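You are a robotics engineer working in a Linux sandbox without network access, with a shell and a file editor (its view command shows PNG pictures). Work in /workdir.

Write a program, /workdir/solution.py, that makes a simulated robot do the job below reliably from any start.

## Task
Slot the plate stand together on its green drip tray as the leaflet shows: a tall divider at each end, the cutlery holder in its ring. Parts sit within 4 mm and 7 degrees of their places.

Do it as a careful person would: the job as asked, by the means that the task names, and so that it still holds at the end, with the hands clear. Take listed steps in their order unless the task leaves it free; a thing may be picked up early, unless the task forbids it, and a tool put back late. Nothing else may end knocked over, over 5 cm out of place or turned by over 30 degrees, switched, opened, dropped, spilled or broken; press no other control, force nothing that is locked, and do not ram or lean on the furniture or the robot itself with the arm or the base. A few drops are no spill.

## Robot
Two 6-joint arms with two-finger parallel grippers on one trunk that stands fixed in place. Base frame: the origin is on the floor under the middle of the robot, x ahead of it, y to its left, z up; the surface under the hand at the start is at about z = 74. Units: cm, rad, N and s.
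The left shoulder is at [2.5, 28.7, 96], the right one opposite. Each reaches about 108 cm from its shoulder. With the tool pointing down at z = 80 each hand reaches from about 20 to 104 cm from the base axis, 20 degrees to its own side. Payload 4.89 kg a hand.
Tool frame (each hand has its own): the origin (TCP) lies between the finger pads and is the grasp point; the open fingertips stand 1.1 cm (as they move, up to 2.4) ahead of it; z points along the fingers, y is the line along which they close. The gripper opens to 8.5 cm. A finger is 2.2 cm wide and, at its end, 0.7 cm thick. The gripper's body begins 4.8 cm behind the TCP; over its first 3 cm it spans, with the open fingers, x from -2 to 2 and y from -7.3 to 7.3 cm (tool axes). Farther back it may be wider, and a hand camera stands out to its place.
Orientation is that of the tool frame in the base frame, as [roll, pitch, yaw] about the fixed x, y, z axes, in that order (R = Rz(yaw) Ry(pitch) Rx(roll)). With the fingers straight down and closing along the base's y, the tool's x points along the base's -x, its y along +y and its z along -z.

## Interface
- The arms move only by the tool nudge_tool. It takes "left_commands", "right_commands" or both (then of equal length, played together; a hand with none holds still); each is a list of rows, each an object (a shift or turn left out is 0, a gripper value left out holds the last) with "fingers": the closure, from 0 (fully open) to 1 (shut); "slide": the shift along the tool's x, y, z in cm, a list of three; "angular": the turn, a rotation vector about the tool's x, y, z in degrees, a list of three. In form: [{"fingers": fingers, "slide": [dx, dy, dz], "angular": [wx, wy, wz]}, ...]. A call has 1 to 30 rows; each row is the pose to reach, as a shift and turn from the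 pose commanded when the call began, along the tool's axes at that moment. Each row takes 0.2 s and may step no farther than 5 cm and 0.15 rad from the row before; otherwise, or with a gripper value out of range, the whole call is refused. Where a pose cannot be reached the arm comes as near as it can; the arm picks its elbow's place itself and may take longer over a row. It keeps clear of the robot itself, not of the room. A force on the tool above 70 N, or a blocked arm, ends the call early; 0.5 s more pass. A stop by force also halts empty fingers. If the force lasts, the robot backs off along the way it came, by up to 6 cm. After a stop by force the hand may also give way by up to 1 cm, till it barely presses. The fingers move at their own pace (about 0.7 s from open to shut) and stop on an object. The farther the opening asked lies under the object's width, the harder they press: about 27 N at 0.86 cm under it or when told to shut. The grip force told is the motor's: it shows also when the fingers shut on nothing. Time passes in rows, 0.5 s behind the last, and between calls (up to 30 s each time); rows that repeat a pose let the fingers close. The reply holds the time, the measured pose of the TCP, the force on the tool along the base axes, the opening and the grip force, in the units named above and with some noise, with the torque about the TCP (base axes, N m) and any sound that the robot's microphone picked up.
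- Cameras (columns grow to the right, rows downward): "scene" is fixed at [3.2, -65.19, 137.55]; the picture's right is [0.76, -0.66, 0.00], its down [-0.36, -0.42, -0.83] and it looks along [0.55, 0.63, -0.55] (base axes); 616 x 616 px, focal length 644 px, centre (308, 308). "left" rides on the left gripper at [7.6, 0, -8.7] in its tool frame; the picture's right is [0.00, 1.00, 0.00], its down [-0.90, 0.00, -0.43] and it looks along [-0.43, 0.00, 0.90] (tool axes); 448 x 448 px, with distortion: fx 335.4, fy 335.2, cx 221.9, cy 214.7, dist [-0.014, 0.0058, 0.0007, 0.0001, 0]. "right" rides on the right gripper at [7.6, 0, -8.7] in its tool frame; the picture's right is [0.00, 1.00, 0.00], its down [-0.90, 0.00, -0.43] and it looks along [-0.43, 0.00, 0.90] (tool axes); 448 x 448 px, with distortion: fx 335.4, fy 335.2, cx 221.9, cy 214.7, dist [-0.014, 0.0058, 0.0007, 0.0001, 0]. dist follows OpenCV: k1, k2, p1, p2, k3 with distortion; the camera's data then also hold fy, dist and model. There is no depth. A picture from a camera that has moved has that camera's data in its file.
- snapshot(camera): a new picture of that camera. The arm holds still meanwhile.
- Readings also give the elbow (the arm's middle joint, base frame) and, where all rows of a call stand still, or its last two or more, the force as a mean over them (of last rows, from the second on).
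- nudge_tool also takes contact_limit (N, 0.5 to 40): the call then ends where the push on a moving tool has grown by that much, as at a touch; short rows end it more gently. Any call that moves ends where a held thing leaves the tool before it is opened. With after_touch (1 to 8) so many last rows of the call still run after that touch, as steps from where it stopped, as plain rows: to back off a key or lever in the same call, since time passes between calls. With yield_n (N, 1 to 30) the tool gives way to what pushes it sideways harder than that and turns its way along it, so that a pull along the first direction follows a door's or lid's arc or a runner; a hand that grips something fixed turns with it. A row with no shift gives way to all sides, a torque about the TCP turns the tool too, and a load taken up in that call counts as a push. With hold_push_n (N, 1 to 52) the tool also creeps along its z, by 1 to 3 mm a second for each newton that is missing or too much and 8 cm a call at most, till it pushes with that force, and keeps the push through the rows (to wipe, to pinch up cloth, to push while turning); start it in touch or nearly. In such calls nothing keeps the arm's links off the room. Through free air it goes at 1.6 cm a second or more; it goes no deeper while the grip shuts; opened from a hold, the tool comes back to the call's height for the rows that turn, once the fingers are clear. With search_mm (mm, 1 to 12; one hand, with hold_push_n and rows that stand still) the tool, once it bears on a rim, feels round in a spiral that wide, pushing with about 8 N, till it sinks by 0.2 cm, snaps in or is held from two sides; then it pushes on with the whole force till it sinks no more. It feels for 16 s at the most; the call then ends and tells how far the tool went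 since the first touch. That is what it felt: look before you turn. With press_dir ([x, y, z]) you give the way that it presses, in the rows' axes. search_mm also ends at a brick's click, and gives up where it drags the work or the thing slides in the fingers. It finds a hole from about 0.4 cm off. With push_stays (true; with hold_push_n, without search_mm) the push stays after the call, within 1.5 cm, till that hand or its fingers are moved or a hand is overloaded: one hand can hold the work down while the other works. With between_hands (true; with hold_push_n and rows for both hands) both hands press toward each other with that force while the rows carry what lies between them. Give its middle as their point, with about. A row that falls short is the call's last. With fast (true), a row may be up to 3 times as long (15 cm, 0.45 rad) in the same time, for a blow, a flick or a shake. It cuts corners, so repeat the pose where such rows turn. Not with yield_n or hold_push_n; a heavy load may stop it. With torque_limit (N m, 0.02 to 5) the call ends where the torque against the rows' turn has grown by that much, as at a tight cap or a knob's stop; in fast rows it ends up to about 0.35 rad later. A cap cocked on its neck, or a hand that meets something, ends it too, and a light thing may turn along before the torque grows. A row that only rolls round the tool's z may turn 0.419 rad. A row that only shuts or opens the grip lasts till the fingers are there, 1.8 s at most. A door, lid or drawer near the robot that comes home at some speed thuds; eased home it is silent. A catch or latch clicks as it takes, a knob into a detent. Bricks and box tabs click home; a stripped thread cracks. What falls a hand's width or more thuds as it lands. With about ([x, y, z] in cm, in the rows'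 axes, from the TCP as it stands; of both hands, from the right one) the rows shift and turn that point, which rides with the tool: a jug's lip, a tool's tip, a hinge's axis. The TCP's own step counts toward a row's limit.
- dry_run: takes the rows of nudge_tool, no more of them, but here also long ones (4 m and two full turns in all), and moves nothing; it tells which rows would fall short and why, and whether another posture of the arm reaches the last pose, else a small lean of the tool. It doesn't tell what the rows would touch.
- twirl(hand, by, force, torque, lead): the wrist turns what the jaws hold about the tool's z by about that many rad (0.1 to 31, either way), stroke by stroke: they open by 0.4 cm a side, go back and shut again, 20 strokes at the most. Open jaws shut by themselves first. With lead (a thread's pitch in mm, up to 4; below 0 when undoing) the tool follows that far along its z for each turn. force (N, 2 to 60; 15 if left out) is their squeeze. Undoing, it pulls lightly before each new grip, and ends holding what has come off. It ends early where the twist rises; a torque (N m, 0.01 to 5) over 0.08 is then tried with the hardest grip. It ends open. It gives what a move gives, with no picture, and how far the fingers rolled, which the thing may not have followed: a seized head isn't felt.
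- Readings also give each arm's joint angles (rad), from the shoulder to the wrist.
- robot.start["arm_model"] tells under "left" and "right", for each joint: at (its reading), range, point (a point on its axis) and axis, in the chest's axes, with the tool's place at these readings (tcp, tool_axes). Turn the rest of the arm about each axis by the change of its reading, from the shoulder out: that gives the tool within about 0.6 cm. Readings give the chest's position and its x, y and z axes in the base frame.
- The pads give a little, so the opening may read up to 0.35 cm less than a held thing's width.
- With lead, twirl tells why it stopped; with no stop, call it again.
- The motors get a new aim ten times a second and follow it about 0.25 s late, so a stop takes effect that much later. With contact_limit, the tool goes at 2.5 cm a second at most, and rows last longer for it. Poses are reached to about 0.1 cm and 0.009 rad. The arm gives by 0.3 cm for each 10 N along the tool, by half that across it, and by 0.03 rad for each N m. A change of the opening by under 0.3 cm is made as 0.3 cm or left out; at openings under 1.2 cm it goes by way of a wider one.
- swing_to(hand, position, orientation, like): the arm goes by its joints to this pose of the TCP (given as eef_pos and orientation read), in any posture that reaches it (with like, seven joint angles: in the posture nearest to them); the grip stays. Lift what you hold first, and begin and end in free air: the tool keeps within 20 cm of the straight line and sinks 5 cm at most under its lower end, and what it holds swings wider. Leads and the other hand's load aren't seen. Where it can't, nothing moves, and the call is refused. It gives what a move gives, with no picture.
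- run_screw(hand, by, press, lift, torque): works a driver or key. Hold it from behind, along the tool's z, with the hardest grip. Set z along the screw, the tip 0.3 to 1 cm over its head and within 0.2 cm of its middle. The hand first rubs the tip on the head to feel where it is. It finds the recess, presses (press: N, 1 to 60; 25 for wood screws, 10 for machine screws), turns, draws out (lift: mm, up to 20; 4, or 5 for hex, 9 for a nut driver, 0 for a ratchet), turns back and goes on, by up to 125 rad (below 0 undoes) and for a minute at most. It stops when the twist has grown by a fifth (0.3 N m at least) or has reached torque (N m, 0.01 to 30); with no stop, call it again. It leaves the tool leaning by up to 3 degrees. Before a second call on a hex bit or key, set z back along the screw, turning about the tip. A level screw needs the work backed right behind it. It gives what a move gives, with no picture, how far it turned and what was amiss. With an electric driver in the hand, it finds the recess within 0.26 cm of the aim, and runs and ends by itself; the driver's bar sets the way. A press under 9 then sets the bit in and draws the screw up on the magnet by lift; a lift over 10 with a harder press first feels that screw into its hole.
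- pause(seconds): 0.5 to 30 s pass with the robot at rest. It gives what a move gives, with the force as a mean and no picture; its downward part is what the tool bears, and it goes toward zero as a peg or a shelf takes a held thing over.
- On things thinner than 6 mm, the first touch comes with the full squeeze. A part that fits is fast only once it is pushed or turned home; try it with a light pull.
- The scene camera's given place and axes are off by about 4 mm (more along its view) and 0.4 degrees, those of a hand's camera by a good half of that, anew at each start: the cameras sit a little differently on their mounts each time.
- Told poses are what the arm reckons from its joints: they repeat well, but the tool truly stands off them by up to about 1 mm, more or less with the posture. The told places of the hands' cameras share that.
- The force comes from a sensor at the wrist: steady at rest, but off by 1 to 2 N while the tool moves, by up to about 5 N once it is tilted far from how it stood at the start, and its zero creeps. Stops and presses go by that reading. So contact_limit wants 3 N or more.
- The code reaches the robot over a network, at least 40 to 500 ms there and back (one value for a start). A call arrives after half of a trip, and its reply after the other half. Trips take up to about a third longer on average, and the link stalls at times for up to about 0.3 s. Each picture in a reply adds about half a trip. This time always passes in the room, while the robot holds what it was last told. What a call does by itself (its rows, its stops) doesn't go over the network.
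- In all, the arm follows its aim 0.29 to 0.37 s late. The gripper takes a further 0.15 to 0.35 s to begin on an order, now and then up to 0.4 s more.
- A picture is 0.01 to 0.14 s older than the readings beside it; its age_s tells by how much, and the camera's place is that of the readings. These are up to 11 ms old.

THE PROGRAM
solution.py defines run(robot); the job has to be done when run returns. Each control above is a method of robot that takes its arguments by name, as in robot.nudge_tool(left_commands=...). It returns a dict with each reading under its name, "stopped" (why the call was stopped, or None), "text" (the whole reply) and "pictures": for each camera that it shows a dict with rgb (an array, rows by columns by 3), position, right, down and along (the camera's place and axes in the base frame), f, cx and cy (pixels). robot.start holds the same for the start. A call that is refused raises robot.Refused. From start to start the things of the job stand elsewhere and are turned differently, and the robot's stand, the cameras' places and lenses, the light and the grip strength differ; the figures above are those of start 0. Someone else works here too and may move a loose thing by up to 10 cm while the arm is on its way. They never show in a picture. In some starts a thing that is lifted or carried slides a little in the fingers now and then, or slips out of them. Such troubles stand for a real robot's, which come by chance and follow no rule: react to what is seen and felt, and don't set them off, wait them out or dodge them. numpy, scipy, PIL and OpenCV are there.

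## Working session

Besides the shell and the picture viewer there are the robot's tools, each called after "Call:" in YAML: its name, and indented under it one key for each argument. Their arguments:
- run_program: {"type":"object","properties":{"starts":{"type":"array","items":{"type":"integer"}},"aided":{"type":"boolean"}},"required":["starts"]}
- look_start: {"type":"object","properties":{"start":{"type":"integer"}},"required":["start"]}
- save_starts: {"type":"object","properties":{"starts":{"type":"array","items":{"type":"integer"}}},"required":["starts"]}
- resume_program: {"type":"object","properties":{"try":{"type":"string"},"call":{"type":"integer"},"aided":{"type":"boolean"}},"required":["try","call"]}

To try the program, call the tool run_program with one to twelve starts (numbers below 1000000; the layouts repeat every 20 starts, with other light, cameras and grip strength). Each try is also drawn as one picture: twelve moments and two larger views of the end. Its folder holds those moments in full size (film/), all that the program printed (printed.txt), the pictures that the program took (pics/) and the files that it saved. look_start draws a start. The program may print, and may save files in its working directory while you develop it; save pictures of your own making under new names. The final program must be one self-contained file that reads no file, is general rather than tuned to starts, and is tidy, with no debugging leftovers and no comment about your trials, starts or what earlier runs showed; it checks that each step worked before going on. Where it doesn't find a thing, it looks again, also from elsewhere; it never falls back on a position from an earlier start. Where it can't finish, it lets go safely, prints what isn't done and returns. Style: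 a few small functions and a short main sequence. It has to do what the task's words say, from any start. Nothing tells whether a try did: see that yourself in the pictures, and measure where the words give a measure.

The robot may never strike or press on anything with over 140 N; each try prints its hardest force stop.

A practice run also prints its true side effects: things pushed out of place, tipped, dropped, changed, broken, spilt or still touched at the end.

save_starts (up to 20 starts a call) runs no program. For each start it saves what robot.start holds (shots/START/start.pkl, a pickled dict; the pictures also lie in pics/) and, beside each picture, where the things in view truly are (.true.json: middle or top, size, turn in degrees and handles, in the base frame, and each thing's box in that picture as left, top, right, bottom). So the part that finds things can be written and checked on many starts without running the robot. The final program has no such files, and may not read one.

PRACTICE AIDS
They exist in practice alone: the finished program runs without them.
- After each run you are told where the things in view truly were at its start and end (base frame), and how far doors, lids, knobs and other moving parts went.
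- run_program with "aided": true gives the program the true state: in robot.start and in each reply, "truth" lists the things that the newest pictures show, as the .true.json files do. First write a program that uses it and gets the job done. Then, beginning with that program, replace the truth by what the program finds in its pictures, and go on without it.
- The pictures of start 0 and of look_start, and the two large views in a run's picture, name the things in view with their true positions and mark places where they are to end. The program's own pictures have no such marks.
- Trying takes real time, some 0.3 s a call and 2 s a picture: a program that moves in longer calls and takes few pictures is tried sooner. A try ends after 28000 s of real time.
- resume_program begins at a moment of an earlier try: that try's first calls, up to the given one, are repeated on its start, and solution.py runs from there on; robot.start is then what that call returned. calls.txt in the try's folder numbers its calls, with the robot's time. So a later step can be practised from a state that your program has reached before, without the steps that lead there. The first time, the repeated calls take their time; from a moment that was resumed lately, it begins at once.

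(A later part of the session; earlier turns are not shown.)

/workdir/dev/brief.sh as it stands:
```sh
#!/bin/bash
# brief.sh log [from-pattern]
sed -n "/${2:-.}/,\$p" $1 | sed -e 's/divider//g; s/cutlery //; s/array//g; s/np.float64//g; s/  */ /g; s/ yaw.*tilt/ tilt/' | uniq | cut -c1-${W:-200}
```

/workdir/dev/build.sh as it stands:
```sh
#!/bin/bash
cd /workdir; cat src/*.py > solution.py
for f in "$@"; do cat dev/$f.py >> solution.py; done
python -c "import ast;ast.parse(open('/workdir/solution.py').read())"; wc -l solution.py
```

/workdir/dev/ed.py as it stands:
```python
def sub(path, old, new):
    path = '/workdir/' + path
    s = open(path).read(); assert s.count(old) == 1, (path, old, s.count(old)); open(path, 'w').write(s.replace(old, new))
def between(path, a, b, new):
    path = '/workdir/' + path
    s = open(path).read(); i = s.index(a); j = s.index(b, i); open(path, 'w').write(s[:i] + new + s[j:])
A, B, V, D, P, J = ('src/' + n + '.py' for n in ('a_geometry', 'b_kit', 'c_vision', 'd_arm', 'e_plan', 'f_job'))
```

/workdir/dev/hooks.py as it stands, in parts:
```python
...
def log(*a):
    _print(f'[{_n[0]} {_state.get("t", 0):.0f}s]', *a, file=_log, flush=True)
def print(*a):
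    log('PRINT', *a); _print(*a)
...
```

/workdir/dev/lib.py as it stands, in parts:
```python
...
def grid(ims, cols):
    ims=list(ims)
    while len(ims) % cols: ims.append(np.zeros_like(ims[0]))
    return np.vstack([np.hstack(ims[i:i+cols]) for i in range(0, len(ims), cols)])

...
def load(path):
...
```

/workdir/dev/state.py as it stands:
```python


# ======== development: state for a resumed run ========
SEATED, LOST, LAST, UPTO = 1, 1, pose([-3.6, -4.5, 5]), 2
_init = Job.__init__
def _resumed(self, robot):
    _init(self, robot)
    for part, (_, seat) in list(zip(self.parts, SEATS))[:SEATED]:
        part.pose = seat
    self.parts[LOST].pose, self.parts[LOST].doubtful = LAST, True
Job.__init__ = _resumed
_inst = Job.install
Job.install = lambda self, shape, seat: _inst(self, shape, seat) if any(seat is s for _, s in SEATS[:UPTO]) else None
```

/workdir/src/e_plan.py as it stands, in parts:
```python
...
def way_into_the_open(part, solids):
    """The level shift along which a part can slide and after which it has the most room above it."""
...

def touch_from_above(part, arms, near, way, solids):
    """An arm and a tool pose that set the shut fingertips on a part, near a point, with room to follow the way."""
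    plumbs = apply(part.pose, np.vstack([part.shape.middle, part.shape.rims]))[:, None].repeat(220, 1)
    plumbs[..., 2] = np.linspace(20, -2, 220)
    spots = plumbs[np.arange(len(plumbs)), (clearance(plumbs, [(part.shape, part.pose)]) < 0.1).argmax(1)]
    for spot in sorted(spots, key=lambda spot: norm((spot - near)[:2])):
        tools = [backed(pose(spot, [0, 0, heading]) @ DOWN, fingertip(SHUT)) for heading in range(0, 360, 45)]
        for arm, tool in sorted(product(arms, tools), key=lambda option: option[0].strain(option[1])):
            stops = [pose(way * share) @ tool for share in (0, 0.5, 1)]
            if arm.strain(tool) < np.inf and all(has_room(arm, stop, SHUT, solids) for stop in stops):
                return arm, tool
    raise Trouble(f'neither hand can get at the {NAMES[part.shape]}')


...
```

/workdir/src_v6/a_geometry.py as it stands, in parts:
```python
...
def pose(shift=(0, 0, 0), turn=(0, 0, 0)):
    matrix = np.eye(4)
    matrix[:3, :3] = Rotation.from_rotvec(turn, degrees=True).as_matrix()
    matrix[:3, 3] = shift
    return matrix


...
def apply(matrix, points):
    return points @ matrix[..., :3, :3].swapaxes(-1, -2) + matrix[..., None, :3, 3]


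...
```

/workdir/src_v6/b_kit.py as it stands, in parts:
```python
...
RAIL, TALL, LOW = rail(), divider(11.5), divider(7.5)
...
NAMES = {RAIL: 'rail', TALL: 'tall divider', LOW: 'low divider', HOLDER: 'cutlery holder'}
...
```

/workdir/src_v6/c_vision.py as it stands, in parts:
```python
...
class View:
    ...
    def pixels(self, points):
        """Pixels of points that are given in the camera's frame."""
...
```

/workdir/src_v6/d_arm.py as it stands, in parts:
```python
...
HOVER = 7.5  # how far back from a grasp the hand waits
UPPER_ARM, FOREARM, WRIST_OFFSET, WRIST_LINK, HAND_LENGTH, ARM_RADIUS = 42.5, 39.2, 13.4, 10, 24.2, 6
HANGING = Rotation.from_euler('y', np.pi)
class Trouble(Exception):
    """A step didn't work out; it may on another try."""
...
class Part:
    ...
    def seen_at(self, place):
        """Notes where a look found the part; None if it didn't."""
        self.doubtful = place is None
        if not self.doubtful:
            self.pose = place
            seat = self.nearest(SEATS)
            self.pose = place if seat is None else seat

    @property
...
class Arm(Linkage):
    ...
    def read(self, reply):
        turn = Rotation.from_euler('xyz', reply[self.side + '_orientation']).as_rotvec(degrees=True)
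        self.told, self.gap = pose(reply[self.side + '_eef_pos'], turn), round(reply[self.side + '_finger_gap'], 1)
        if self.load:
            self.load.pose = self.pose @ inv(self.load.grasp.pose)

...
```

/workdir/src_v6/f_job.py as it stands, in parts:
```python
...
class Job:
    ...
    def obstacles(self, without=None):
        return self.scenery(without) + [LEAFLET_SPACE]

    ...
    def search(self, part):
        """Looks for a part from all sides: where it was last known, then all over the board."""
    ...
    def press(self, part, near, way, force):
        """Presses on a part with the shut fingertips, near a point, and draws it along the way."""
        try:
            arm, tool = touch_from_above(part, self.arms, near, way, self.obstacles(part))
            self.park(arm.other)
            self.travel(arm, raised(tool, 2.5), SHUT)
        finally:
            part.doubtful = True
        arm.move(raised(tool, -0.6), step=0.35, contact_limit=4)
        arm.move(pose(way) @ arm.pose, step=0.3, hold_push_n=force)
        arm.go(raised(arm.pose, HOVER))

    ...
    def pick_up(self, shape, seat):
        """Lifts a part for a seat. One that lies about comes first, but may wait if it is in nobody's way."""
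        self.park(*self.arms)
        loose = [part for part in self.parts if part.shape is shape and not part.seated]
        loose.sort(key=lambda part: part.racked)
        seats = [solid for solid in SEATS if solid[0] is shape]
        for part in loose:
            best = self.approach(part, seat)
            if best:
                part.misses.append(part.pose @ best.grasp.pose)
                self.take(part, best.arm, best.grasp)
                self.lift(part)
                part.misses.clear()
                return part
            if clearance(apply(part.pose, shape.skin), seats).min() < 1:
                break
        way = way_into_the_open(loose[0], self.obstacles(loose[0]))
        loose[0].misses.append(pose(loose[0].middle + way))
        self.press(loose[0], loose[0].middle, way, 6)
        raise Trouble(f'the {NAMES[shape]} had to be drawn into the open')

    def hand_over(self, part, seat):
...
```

View /workdir/runs/027_start29/film.png

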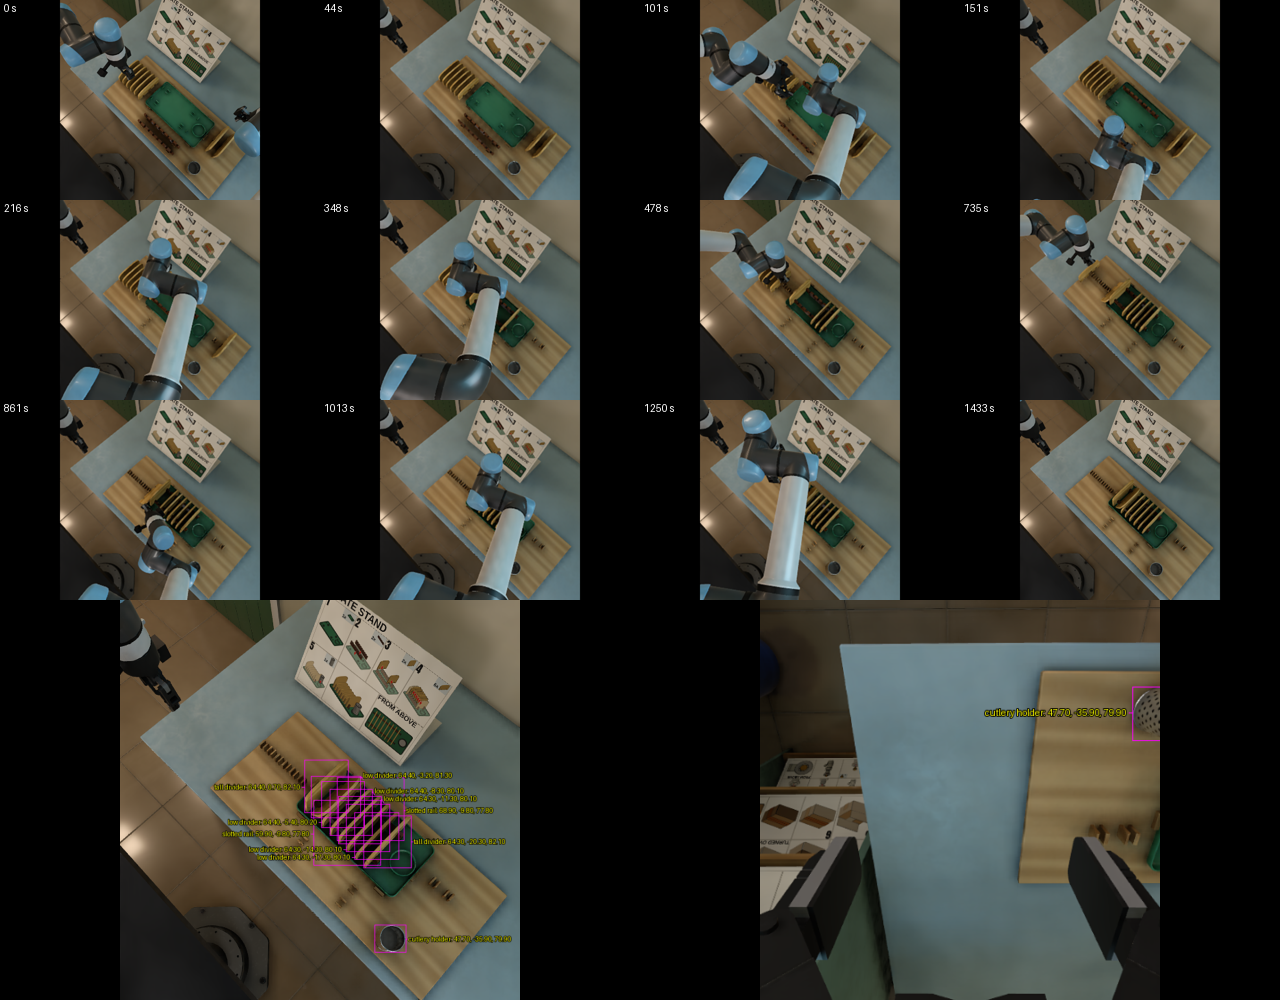

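```bash
cd /workdir; cat > dev/releases.py <<'E'
import glob,re,collections,sys
rows=[]
for f in sorted(glob.glob('/workdir/runs/0[12]*_start*/log.txt')):
    L=open(f).read().splitlines(); kind=None
    for i,l in enumerate(L):
        m=re.search(r'===== (\w+)',l)
        if m: kind=m.group(1)
        m=re.search(r'withdraw \w+ part at \[(.*?)\] gap',l)
        if m and kind in('low','tall'):
            x,y,z=map(float,m.group(1).split())
            if abs(y)<0.8 and z<4.6 and -15<x<8:
                nxt=' '.join(L[i+1:i+5])
                b=re.search(r'best \w+ divider n=2 .*?moved \[(.*?)\] ([\d.]+)deg(.*?)(\[\d+ \d+s\]|$)',nxt)
                if b:
                    dz=float(b.group(1).split()[2]); ok=abs(dz)<0.4 and 'REJ' not in b.group(3)
                    rows.append((z,ok,kind,f.split('/')[-2]))
c=collections.Counter((round(z*2.5)/2.5,ok) for z,ok,*_ in rows)
for z in sorted({k[0] for k in c}): print(z, 'ok',c[z,True],'not',c[z,False])
print([(z,k,f) for z,ok,k,f in rows if not ok]); print([(z,k,f) for z,ok,k,f in rows if ok and z>3.0])
E
python dev/releases.py; ls runs/027_start29/pics | grep png | awk -F_ '$1>=500 && $1<=560' | tr '\n' ' ' | cut -c1-600; sed -n '380,395p' runs/027_start29/calls.txt | tr '\n' ';'
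```

```text
1.2 ok 268 not 0
1.6 ok 13 not 0
2.0 ok 18 not 0
2.4 ok 75 not 0
2.8 ok 86 not 4
3.2 ok 56 not 1
3.6 ok 87 not 0
4.0 ok 1 not 4
4.4 ok 1 not 0
[(2.82, 'low', '012_start2'), (2.85, 'tall', '015_start9'), (4.07, 'tall', '015_start9'), (4.13, 'tall', '015_start9'), (4.14, 'tall', '015_start9'), (4.15, 'tall', '015_start9'), (2.97, 'tall', '017_start49'), (2.74, 'tall', '022_start57'), (3.27, 'low', '027_start29')]
[(3.52, 'low', '011_start5'), (3.57, 'low', '011_start5'), (3.39, 'low', '012_start0'), (3.42, 'low', '012_start13'), (3.66, 'low', '012_start13'), (3.45, 'low', '012_start2'), (3.61, 'low', '012_start2'), (3.41, 'low', '012_start6'), (3.56, 'low', '012_start6'), (3.21, 'low', '014_start1'), (3.45, 'low', '014_start1'), (3.37, 'low', '014_start11'), (3.64, 'low', '014_start11'), (3.38, 'low', '014_start3'), (3.42, 'low', '014_start3'), (3.38, 'low', '015_start10'), (3.35, 'low', '015_start10'), (3.44, 'low', '015_start15'), (3.62, 'low', '015_start15'), (3.4, 'low', '015_start4'), (3.35, 'low', '015_start4'), (4.18, 'tall', '015_start7'), (3.63, 'low', '015_start7'), (3.01, 'low', '015_start7'), (3.42, 'low', '015_start8'), (3.37, 'low', '016_start12'), (3.6, 'low', '016_start16'), (3.6, 'low', '016_start17'), (3.35, 'low', '017_start40'), (3.37, 'low', '017_start40'), (3.35, 'low', '017_start41'), (3.66, 'low', '017_start42'), (3.69, 'low', '017_start42'), (3.21, 'low', '017_start43'), (3.4, 'low', '017_start43'), (3.59, 'low', '017_start44'), (3.42, 'low', '017_start44'), (3.32, 'low', '017_start45'), (3.59, 'low', '017_start45'), (3.44, 'low', '017_start46'), (3.53, 'low', '017_start46'), (3.62, 'low', '017_start47'), (3.55, 'low', '017_start47'), (3.62, 'low', '017_start48'), (3.42, 'low', '017_start48'), (3.62, 'low', '017_start49'), (3.4, 'low',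 '017_start49'), (3.58, 'low', '017_start50'), (3.43, 'low', '017_start50'), (3.4, 'low', '017_start51'), (3.55, 'low', '018_start8'), (3.42, 'low', '019_start22'), (3.6, 'low', '019_start22'), (3.2, 'low', '019_start27'), (3.36, 'low', '019_start28'), (3.42, 'low', '019_start28'), (3.37, 'low', '019_start29'), (3.66, 'low', '019_start29'), (3.57, 'low', '019_start30'), (3.4, 'low', '019_start30'), (3.57, 'low', '019_start31'), (3.36, 'low', '019_start31'), (3.18, 'low', '019_start31'), (3.64, 'low', '019_start35'), (3.42, 'low', '019_start35'), (3.38, 'low', '021_start32'), (3.36, 'low', '021_start32'), (3.42, 'low', '022_start52'), (3.44, 'low', '022_start52'), (3.38, 'low', '022_start53'), (3.38, 'low', '022_start53'), (3.37, 'low', '022_start54'), (3.55, 'low', '022_start54'), (3.37, 'low', '022_start55'), (3.56, 'low', '022_start55'), (3.46, 'low', '022_start56'), (3.67, 'low', '022_start56'), (3.4, 'low', '022_start57'), (3.62, 'low', '022_start57'), (3.59, 'low', '022_start58'), (3.59, 'low', '022_start58'), (3.38, 'low', '022_start59'), (3.59, 'low', '022_start59'), (3.68, 'low', '022_start60'), (3.44, 'low', '022_start60'), (3.61, 'low', '022_start61'), (3.39, 'low', '022_start61'), (3.39, 'low', '022_start62'), (3.74, 'low', '022_start62'), (3.61, 'low', '022_start63'), (3.46, 'low', '022_start63'), (3.39, 'low', '023_start57'), (3.6, 'low', '023_start57'), (3.37, 'low', '023_start60'), (3.36, 'low', '023_start60'), (3.65, 'low', '023_start64'), (3.37, 'low', '023_start64'), (3.27, 'low', '023_start65'), (3.37, 'low', '023_start65'), (3.4, 'low', '023_start66'), (3.4, 'low', '023_start66'), (3.39, 'low', '023_start67'), (3.59, 'low', '023_start67'), (3.42, 'low', '023_start68'), (3.47, 'low', '023_start68'), (3.63, 'low', '023_start69'), (3.61, 'low', '023_start69'),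 (3.58, 'low', '023_start70'), (3.42, 'low', '023_start70'), (3.61, 'low', '023_start71'), (3.41, 'low', '023_start71'), (3.43, 'low', '023_start72'), (3.44, 'low', '023_start72'), (3.59, 'low', '023_start73'), (3.4, 'low', '023_start73'), (3.34, 'low', '024_start20'), (3.62, 'low', '024_start20'), (3.44, 'low', '024_start21'), (3.58, 'low', '024_start21'), (3.39, 'low', '024_start23'), (3.6, 'low', '024_start23'), (3.65, 'low', '024_start24'), (3.56, 'low', '024_start24'), (3.41, 'low', '024_start25'), (3.36, 'low', '024_start25'), (3.4, 'low', '024_start26'), (3.58, 'low', '024_start36'), (3.42, 'low', '024_start36'), (3.36, 'low', '024_start37'), (3.59, 'low', '024_start37'), (3.44, 'low', '027_start22'), (3.58, 'low', '027_start22'), (3.51, 'low', '027_start26'), (4.29, 'low', '027_start26'), (3.43, 'low', '027_start27'), (3.39, 'low', '027_start27'), (3.39, 'low', '027_start28'), (3.35, 'low', '027_start28'), (3.64, 'low', '027_start29'), (3.49, 'low', '027_start30'), (3.31, 'low', '027_start30'), (3.43, 'low', '027_start33'), (3.39, 'low', '027_start34'), (3.39, 'low', '027_start34')]
501_right.png 503_right.png 515_right.png 517_right.png 520_right.png 522_right.png 524_right.png 526_right.png 537_right.png 539_right.png 541_right.png 543_right.png 545_right.png 547_right.png 558_right.png 560_right.png 
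380 881.6 s snapshot;381 887.0 s nudge_tool;382 888.3 s nudge_tool;383 890.0 s nudge_tool;384 891.5 s nudge_tool;385 894.6 s nudge_tool;386 896.1 s nudge_tool;387 898.4 s nudge_tool;388 898.6 s snapshot;389 900.1 s nudge_tool;390 903.0 s nudge_tool;391 904.2 s nudge_tool;392 904.5 s snapshot;393 908.3 s nudge_tool;394 908.5 s snapshot;395 913.3 s nudge_tool;
```

```bash
cd /workdir; ls runs/027_start29/pics | grep png | awk -F_ '$1>=425 && $1<=500' | tr '\n' ' '; python - <<'E'
exec(open('/workdir/dev/lib.py').read())
shape, guesses, views, others, result = load('/workdir/runs/027_start29/detect_0407.pkl')
ims=[]
for v in views[:6]:
    c = v.pixels(apply(inv(v.pose), np.array([[-10.5,0,5.]])))[0].astype(int).clip(90,358)
    im = np.clip(v.picture['rgb'][..., ::-1]*1.6,0,255).astype(np.uint8)[c[1]-90:c[1]+90, c[0]-90:c[0]+90]
    ims.append(cv2.resize(im,None,fx=2.2,fy=2.2,interpolation=cv2.INTER_CUBIC))
cv2.imwrite('/workdir/dev/out.png', grid(ims,3)); print(result)
E
```

```text
429_right.png 431_left.png 439_right.png 443_right.png 446_right.png 449_right.png 451_right.png 453_right.png 455_right.png 457_right.png 459_right.png 471_right.png 473_right.png 475_right.png 477_right.png 479_right.png 481_right.png 493_right.png 495_right.png 497_right.png 499_right.png [[ -0.     0.5    0.86 -12.17]
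 [  1.     0.     0.    -0.07]
 [  0.     0.86  -0.5    2.91]
 [  0.     0.     0.     1.  ]]
```

View /workdir/dev/out.png

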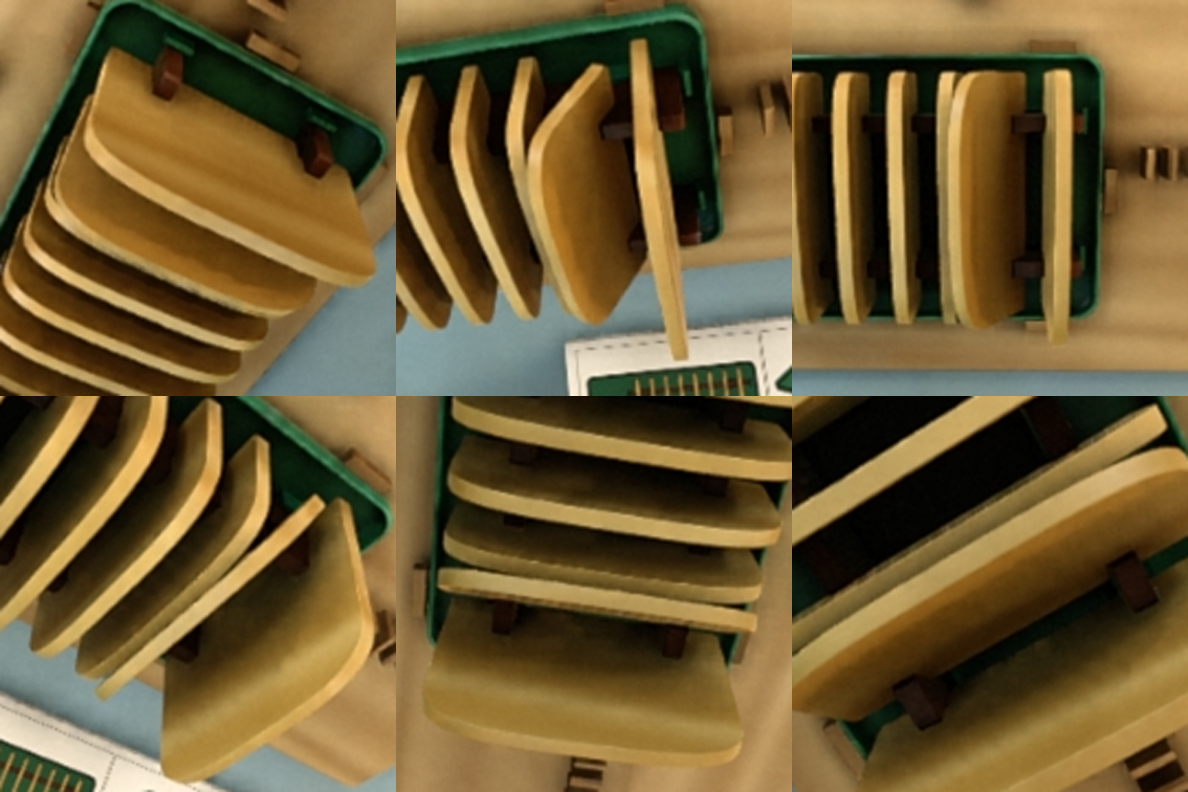

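```bash
cd /workdir; python - <<'E'
exec(open('/workdir/dev/ed.py').read())
sub(P, '''def touch_from_above(''', '''def stroke(part, solids):
    """Where to touch a part that can't be gripped and which way to draw it: upright if it is astride the rails."""
    notches, top = apply(part.pose, np.array([[0, 1.8, 0], [0, part.shape.high[1], 0]]))
    if part.shape in (TALL, LOW) and norm(notches[1:] - [0, 4.6]) < 0.9 and top[2] > notches[2] + 3:
        return top, (notches - top) * [1.1, 0, 0]
    return part.middle, way_into_the_open(part, solids)


def touch_from_above(''')
sub(J, '''        way = way_into_the_open(loose[0], self.obstacles(loose[0]))
        loose[0].misses.append(pose(loose[0].middle + way))
        self.press(loose[0], loose[0].middle, way, 6)
        raise Trouble(f'the {NAMES[shape]} had to be drawn into the open')
''', '''        spot, way = stroke(loose[0], self.obstacles(loose[0]))
        loose[0].misses.append(pose(spot + way))
        self.press(loose[0], spot, way, 6)
        raise Trouble(f'the {NAMES[shape]} had to be shifted with the fingertips')
''')
sub(J, "step=0.3, hold_push_n=force)", "step=0.3, hold_push_n=force, contact_limit=force + 6)")
sub('dev/state.py', 'SEATED, LOST, LAST, UPTO = 1, 1, pose([-3.6, -4.5, 5]), 2', 'SEATED, LOST, LAST, UPTO = 9, 9, pose([-11, 0, 5]), 11')
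E
dev/build.sh hooks state
```

```text
1363 solution.py
```

Call:
resume_program:
  try: "027_start29"
  call: 407
  aided: true

```text
start 29: the program ran to its end; ended at 1132 s after 86 calls; force stops 0; side effects: none; picture: runs/028_start29/film.png
truly, at the start (base frame, cm): slotted rail middle [50.3, -12.0, 77.4], turned -90.0 degrees; slotted rail middle [45.8, -12.0, 77.4], turned -90.0 degrees; low divider middle [61.8, 24.0, 78.9], turned -90.0 degrees; low divider middle [61.8, 21.0, 78.9], turned -90.0 degrees; low divider middle [61.8, 18.0, 78.9], turned -90.0 degrees; low divider middle [61.8, 15.0, 78.9], turned -90.0 degrees; low divider middle [61.8, 12.0, 78.9], turned -90.0 degrees; low divider middle [61.8, 9.0, 78.9], turned -90.0 degrees; tall divider middle [65.8, -34.5, 80.9], turned -90.0 degrees; tall divider middle [65.8, -39.0, 80.9], turned -90.0 degrees; cutlery holder middle [47.4, -34.9, 79.9], turned -21.0 degrees; plate stand board middle [59.8, -12.0, 75.9], turned -90.0 degrees; drip tray middle [63.8, -12.0, 76.1], turned -90.0 degrees; plate stand leaflet middle [94.7, 12.8, 87.3], turned -89.0 degrees
truly, at the end (base frame, cm): slotted rail middle [68.2, -8.4, 77.8], turned -90.0 degrees; slotted rail middle [59.2, -8.5, 77.8], turned -90.0 degrees; low divider middle [63.7, -3.9, 80.1], turned -90.0 degrees; low divider middle [63.7, -6.9, 80.1], turned -90.0 degrees; low divider middle [63.7, -10.0, 80.1], turned -90.0 degrees; low divider middle [63.7, -1.0, 80.5], turned -90.0 degrees; low divider middle [63.8, -12.9, 80.1], turned -90.0 degrees; low divider middle [63.8, -15.9, 80.1], turned -90.0 degrees; tall divider middle [63.6, 2.0, 82.1], turned -90.0 degrees; tall divider middle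 [63.8, -18.9, 82.1], turned -90.0 degrees; cutlery holder middle [63.8, -25.4, 80.3], turned 56.0 degrees
the low divider had to be shifted with the fingertips; trying again
The plate stand is complete.
```

```bash
cd /workdir; W=170 dev/brief.sh runs/028_start29/log.txt | sed -n '1,60p' | grep -v "=====\|calibrate"; python - <<'E'
import glob,re,numpy as np,collections
rows=collections.defaultdict(list)
for f in sorted(glob.glob('/workdir/runs/02[2-7]_start*/log.txt')):
    for l in open(f):
        b=re.search(r'best (\w+).*? n=2 views=\d .*?moved \[(.*?)\] ([\d.]+)deg',l)
        if b and 'REJ' not in l: rows[b.group(1)].append([*map(float,b.group(2).split()),float(b.group(3))])
for k,v in rows.items():
    v=np.array(v); print(k,len(v)); 
    for q in (0,1,50,99,100): print('  ',q,np.percentile(v,q,axis=0).round(2))
E
```

```text
[19 970s] best low n=12 views=6 ev=-22 share=0.24 moved [ 0.86 1.92 -3.46] 60.2deg ERR [-17.32 -19.43 -2.38] tilt 0 REJECTED
[19 970s] detect low 6 views None 3.5s
[19 970s] best holder n=12 views=6 ev=270 share=0.69 moved [-0.77 -1.18 -0.49] 126.5deg ERR [-0.22 -0.02 -0.07] tilt 0 
[19 970s] detect holder 6 views [ 22.83 -16.46 -0.03] [ 0. -0. 45.] ERR [-0.22 -0.02 -0.07] tilt 0 3.2s
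[34 1008s] best low n=12 views=6 ev=239 share=0.68 moved [-0.01 0.03 -0.18] 3.7deg ERR [-0.29 0.14 0.02] tilt 30 
[34 1008s] detect low 6 views [-12.12 -0.13 2.94] [ 46. -47. -80.] ERR [-0.29 0.14 0.02] tilt 30 3.3s
[34 1008s] best low n=1 views=12 ev=364 share=0.74 moved [-0.02 0.03 -0.05] 0.1deg ERR [-0.28 0.16 -0.03] tilt 30 
[34 1008s] best holder n=1 views=12 ev=291 share=0.70 moved [0. 0.01 0. ] 0.1deg ERR [-0.21 -0.02 -0.07] tilt 0 
[35 1016s] PRESS low [-8.4 -0.02 9.4 ] [-3.12 -0. -0. ] 6
[38 1030s] note {'stopped': 'touch'}
[39 1033s] short right [0.9 0.06] posture [ 25. -0. -0. -25.] span [61.62]
[40 1034s] PRINT the low had to be shifted with the fingertips; trying again
[53 1058s] best low n=13 views=6 ev=318 share=0.86 moved [-0.16 0.01 0.36] 3.6deg ERR [-0.2 0.02 -0.07] tilt 4 
[53 1058s] detect low 6 views [-11.26 0.01 1.56] [72. 72. 68.] ERR [-0.2 0.02 -0.07] tilt 4 3.6s
[54 1066s] take holder right w 5.8 tip [ 0. -0. 4.55] z [-0. 0. -1.] posture [-9. -0. 0. -6.] cost 0.40
[56 1070s] best holder n=1 views=1 ev=55 share=0.76 moved [-0.12 0.05 -0. ] 0.3deg ERR [-0.16 0.1 -0.07] tilt 0 
[66 1091s] best holder n=30 views=2 ev=32 share=0.56 moved [-0.27 -0.12 0.11] 1.3deg ERR [-0.26 -0.02 0.04] tilt 1 REJECTED
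[71 1097s] best holder n=30 views=3 ev=43 share=0.55 moved [-0.13 -0.11 0.11] 1.0deg ERR [-0.23 -0.05 0.04] tilt 1 
[77 1111s] withdraw right part at [13.29 -0.01 0.58] gap 5.9
[85 1127s] best holder n=2 views=3 ev=138 share=0.76 moved [ 0.13 -0.05 -0.05] 119.8deg ERR [-0.27 0.04 -0.08] tilt 0 
[86 1132s] PRINT The plate stand is complete.
[86 1132s] cpu 27.925739596
rail 86
   0 [-0.23 -0.14 -0.06  0.2 ]
   1 [-0.15 -0.14 -0.04  0.28]
   50 [-0.01  0.06  0.04  1.2 ]
   99 [  0.21   0.26   0.96 179.83]
   100 [  0.7    0.79   0.96 180.  ]
tall 80
   0 [-0.23 -0.14 -0.11  0.  ]
   1 [-0.15 -0.13 -0.09  0.  ]
   50 [ 0.   -0.02  0.03  0.3 ]
   99 [1.200e-01 2.100e-01 9.000e-02 1.799e+02]
   100 [1.200e-01 2.200e-01 1.100e-01 1.799e+02]
low 239
   0 [-0.12 -0.08 -0.15  0.1 ]
   1 [-0.1  -0.08 -0.11  0.1 ]
   50 [0.01 0.   0.01 0.3 ]
   99 [0.11 0.08 0.11 1.22]
   100 [1.3e-01 9.0e-02 1.4e-01 1.8e+02]
cutlery 39
   0 [-0.1  -0.2  -0.14  0.  ]
   1 [-0.1  -0.2  -0.13  0.11]
   50 [ 2.0e-02 -7.0e-02 -5.0e-02  2.9e+01]
   99 [1.6000e-01 4.0000e-02 4.0000e-02 1.4337e+02]
   100 [1.800e-01 5.000e-02 7.000e-02 1.447e+02]
```

```bash
cd /workdir; python - <<'E'
exec(open('/workdir/dev/ed.py').read())
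sub(D, '''        """Notes where a look found the part; None if it didn't."""''', '''        """Notes where a look found the part, or None if it didn't. A part that is fully home takes its seat's pose."""''')
sub(D, '''            self.pose = place if seat is None else seat
''', '''            if seat is not None and place[2, 3] < seat[2, 3] + PROUD:
                self.pose = seat
''')
sub(D, '''UPPER_ARM, FOREARM,''', '''PROUD = 0.28  # how far above its seat a part may appear and still count as home
UPPER_ARM, FOREARM,''')
sub(P, "norm(notches[1:] - [0, 4.6]) < 0.9 and top[2] > notches[2] + 3:", "abs(notches[1]) < 0.8 and 2.5 < notches[2] < min(5.4, top[2] - 3):")
sub(P, '''    if part.shape in (TALL, LOW) and abs(notches[1]) < 0.8 and 2.5 < notches[2] < min(5.4, top[2] - 3):
''', '''    over_rails = -16 < notches[0] < 9 and abs(notches[1]) < 0.8 and 2.5 < notches[2] < 5.4
    if part.shape in (TALL, LOW) and over_rails and top[2] > notches[2] + 3:
''')
E
dev/build.sh hooks state; awk 'length>120' src/*.py
```

```text
1366 solution.py
```

Call:
resume_program:
  try: "027_start29"
  call: 407
  aided: true

```text
start 29: the program ran to its end; ended at 1433 s after 207 calls; force stops 0; side effects: none; picture: runs/029_start29/film.png
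truly, at the start (base frame, cm): slotted rail middle [50.3, -12.0, 77.4], turned -90.0 degrees; slotted rail middle [45.8, -12.0, 77.4], turned -90.0 degrees; low divider middle [61.8, 24.0, 78.9], turned -90.0 degrees; low divider middle [61.8, 21.0, 78.9], turned -90.0 degrees; low divider middle [61.8, 18.0, 78.9], turned -90.0 degrees; low divider middle [61.8, 15.0, 78.9], turned -90.0 degrees; low divider middle [61.8, 12.0, 78.9], turned -90.0 degrees; low divider middle [61.8, 9.0, 78.9], turned -90.0 degrees; tall divider middle [65.8, -34.5, 80.9], turned -90.0 degrees; tall divider middle [65.8, -39.0, 80.9], turned -90.0 degrees; cutlery holder middle [47.4, -34.9, 79.9], turned -21.0 degrees; plate stand board middle [59.8, -12.0, 75.9], turned -90.0 degrees; drip tray middle [63.8, -12.0, 76.1], turned -90.0 degrees; plate stand leaflet middle [94.7, 12.8, 87.3], turned -89.0 degrees
truly, at the end (base frame, cm): slotted rail middle [68.4, -8.2, 77.8], turned -90.0 degrees; slotted rail middle [59.4, -8.3, 77.8], turned -90.0 degrees; low divider middle [63.8, -3.7, 80.1], turned -90.0 degrees; low divider middle [63.8, -6.7, 80.1], turned -90.0 degrees; low divider middle [63.9, -9.7, 80.1], turned -90.0 degrees; low divider middle [63.9, -0.8, 80.1], turned -90.0 degrees; low divider middle [63.9, -12.7, 80.1], turned -90.0 degrees; low divider middle [63.9, -15.7, 80.1], turned -90.0 degrees; tall divider middle [63.8, 2.2, 82.1], turned -90.0 degrees; tall divider middle [63.9, -18.7, 82.1], turned -90.0 degrees; cutlery holder middle [63.9, -25.2, 80.3], turned 46.0 degrees
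the low divider had to be shifted with the fingertips; trying again
the low divider had to be shifted with the fingertips; trying again
the low divider had to be shifted with the fingertips; trying again
the low divider had to be shifted with the fingertips; trying again
the low divider had to be shifted with the fingertips; trying again
the low divider had to be shifted with the fingertips; trying again
the low divider had to be shifted with the fingertips; trying again
The plate stand is complete.
```

```bash
cd /workdir; W=150 dev/brief.sh runs/029_start29/log.txt PRESS | grep -v "=====\|calibrate\|best\|PRINT"
```

```text
[37 1018s] PRESS low [-8.41 -0.07 9.38] [-3.12 -0. -0. ] 6
[40 1032s] note {'stopped': 'touch'}
[41 1034s] note {'stopped': 'touch'}
[54 1057s] detect low 6 views [-12.16 0.03 2.86] [91. 91. 53.] ERR [-0.23 0.06 -0.15] tilt 30 3.8s
[56 1067s] PRESS low [-8.4 0.03 9.36] [-3.14 -0. -0. ] 6
[59 1081s] note {'stopped': 'touch'}
[60 1082s] note {'stopped': 'touch'}
[74 1107s] detect low 6 views [-12.18 0.05 2.88] [ 47. -47. -81.] ERR [-0.31 -0.01 -0.13] tilt 30 3.8s
[76 1117s] PRESS low [-8.43 0.05 9.38] [-3.14 0. -0. ] 6
[79 1131s] note {'stopped': 'touch'}
[80 1132s] note {'stopped': 'touch'}
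[95 1158s] detect low 6 views [-12.19 0.06 2.9 ] [91. 91. 53.] ERR [-0.3 -0. -0.11] tilt 30 3.7s
[97 1168s] PRESS low [-8.44 0.06 9.4 ] [-3.13 -0. -0. ] 6
[100 1182s] note {'stopped': 'touch'}
[101 1183s] note {'stopped': 'touch'}
[118 1212s] detect low 6 views [-12.19 0.06 2.89] [91. 91. 53.] ERR [-0.3 -0. -0.12] tilt 30 3.9s
[119 1221s] PRESS low [-8.44 0.06 9.38] [-3.14 -0. -0. ] 6
[122 1235s] note {'stopped': 'touch'}
[123 1236s] note {'stopped': 'touch'}
[138 1262s] detect low 6 views [-12.26 0.08 2.89] [91. 91. 53.] ERR [-0.27 0.07 -0.12] tilt 30 3.8s
[139 1271s] PRESS low [-8.52 0.1 9.39] [-3.13 -0. -0. ] 6
[142 1285s] note {'stopped': 'touch'}
[143 1286s] note {'stopped': 'touch'}
[157 1311s] detect low 6 views [-12.1 0.21 2.72] [ 52. -52. -79.] ERR [-0.27 0.03 -0.18] tilt 23 4.5s
[159 1322s] PRESS low [-9.2 0.18 9.64] [-2.42 0. -0. ] 6
[162 1335s] note {'stopped': 'touch'}
[163 1338s] short right [0.97 0. ] posture [ 25. 0. 0. -24.] span [61.54]
[178 1364s] detect low 6 views [-11.29 0.2 1.2 ] [ 69. -69. -69.] ERR [-0.24 0.06 -0.11] tilt 0 4.3s
[179 1374s] take holder right w 5.8 tip [-0. -0. 4.55] z [-0. 0. -1.] posture [-9. -0. 0. 3.] cost 0.40
[195 1408s] withdraw right part at [13.33 0.05 0.55] gap 6.0
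[207 1432s] cpu 87.282801149
```

```bash
cd /workdir; python - <<'E'
exec(open('/workdir/dev/ed.py').read())
sub(J, "hold_push_n=force, contact_limit=force + 6)", "hold_push_n=force, contact_limit=28)")
E
dev/build.sh hooks state
```

```text
1366 solution.py
```

Call:
resume_program:
  try: "027_start29"
  call: 407
  aided: true

```text
start 29: the program ran to its end; ended at 1192 s after 114 calls; force stops 0; side effects: none; picture: runs/030_start29/film.png
truly, at the start (base frame, cm): slotted rail middle [50.3, -12.0, 77.4], turned -90.0 degrees; slotted rail middle [45.8, -12.0, 77.4], turned -90.0 degrees; low divider middle [61.8, 24.0, 78.9], turned -90.0 degrees; low divider middle [61.8, 21.0, 78.9], turned -90.0 degrees; low divider middle [61.8, 18.0, 78.9], turned -90.0 degrees; low divider middle [61.8, 15.0, 78.9], turned -90.0 degrees; low divider middle [61.8, 12.0, 78.9], turned -90.0 degrees; low divider middle [61.8, 9.0, 78.9], turned -90.0 degrees; tall divider middle [65.8, -34.5, 80.9], turned -90.0 degrees; tall divider middle [65.8, -39.0, 80.9], turned -90.0 degrees; cutlery holder middle [47.4, -34.9, 79.9], turned -21.0 degrees; plate stand board middle [59.8, -12.0, 75.9], turned -90.0 degrees; drip tray middle [63.8, -12.0, 76.1], turned -90.0 degrees; plate stand leaflet middle [94.7, 12.8, 87.3], turned -89.0 degrees
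truly, at the end (base frame, cm): slotted rail middle [68.2, -8.4, 77.8], turned -90.0 degrees; slotted rail middle [59.2, -8.5, 77.8], turned -90.0 degrees; low divider middle [63.7, -3.9, 80.1], turned -90.0 degrees; low divider middle [63.7, -6.9, 80.1], turned -90.0 degrees; low divider middle [63.7, -10.0, 80.1], turned -90.0 degrees; low divider middle [63.7, -1.0, 80.1], turned -90.0 degrees; low divider middle [63.7, -12.9, 80.1], turned -90.0 degrees; low divider middle [63.8, -15.9, 80.1], turned -90.0 degrees; tall divider middle [63.7, 2.0, 82.1], turned -90.0 degrees; tall divider middle [63.8, -18.9, 82.1], turned -90.0 degrees; cutlery holder middle [63.8, -25.4, 80.3], turned 57.0 degrees
the low divider had to be shifted with the fingertips; trying again
The plate stand is complete.
```

```bash
cd /workdir; W=150 dev/brief.sh runs/030_start29/log.txt PRESS | grep -v "=====\|calibrate\|best\|PRINT"
```

```text
[34 1014s] PRESS low [-8.41 -0.07 9.4 ] [-3.11 -0. -0. ] 6
[37 1028s] note {'stopped': 'touch'}
[38 1031s] short right [0.42 0.11] posture [ 25. -0. 0. -25.] span [61.23]
[52 1056s] detect low 6 views [-11.24 -0.03 1.56] [ 67. -67. -71.] ERR [-0.23 0.01 -0.12] tilt 3 3.8s
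[54 1066s] take low right w 0.8 tip [6. 4.4 0. ] z [-0.05 0.57 -0.82] posture [ 33. -32. -16. -29.] cost 4.71
[73 1109s] withdraw right part at [-11.04 0.08 1.33] gap 0.8
[85 1130s] take holder right w 5.8 tip [0. 0. 4.55] z [-0. 0. -1.] posture [-9. -0. 0. -7.] cost 0.40
[105 1172s] note {'stopped': 'touch'}
[105 1172s] withdraw right part at [13.33 -0.02 0.58] gap 6.0
[114 1192s] cpu 33.408197903
```

```bash
cd /workdir; rm -rf src_v7; cp -r src src_v7; dev/build.sh; awk 'length>120' solution.py; python /tmp/unused.py 2>&1 | tail -5; grep -n -i "open(\|pickle\|truth\|start [0-9]\|trial\|debug" solution.py; cp solution.py solution_v7_clean.py
```

```text
1255 solution.py
unused arg edges eye
903:def way_into_the_open(part, solids):
920:    return part.middle, way_into_the_open(part, solids)
```

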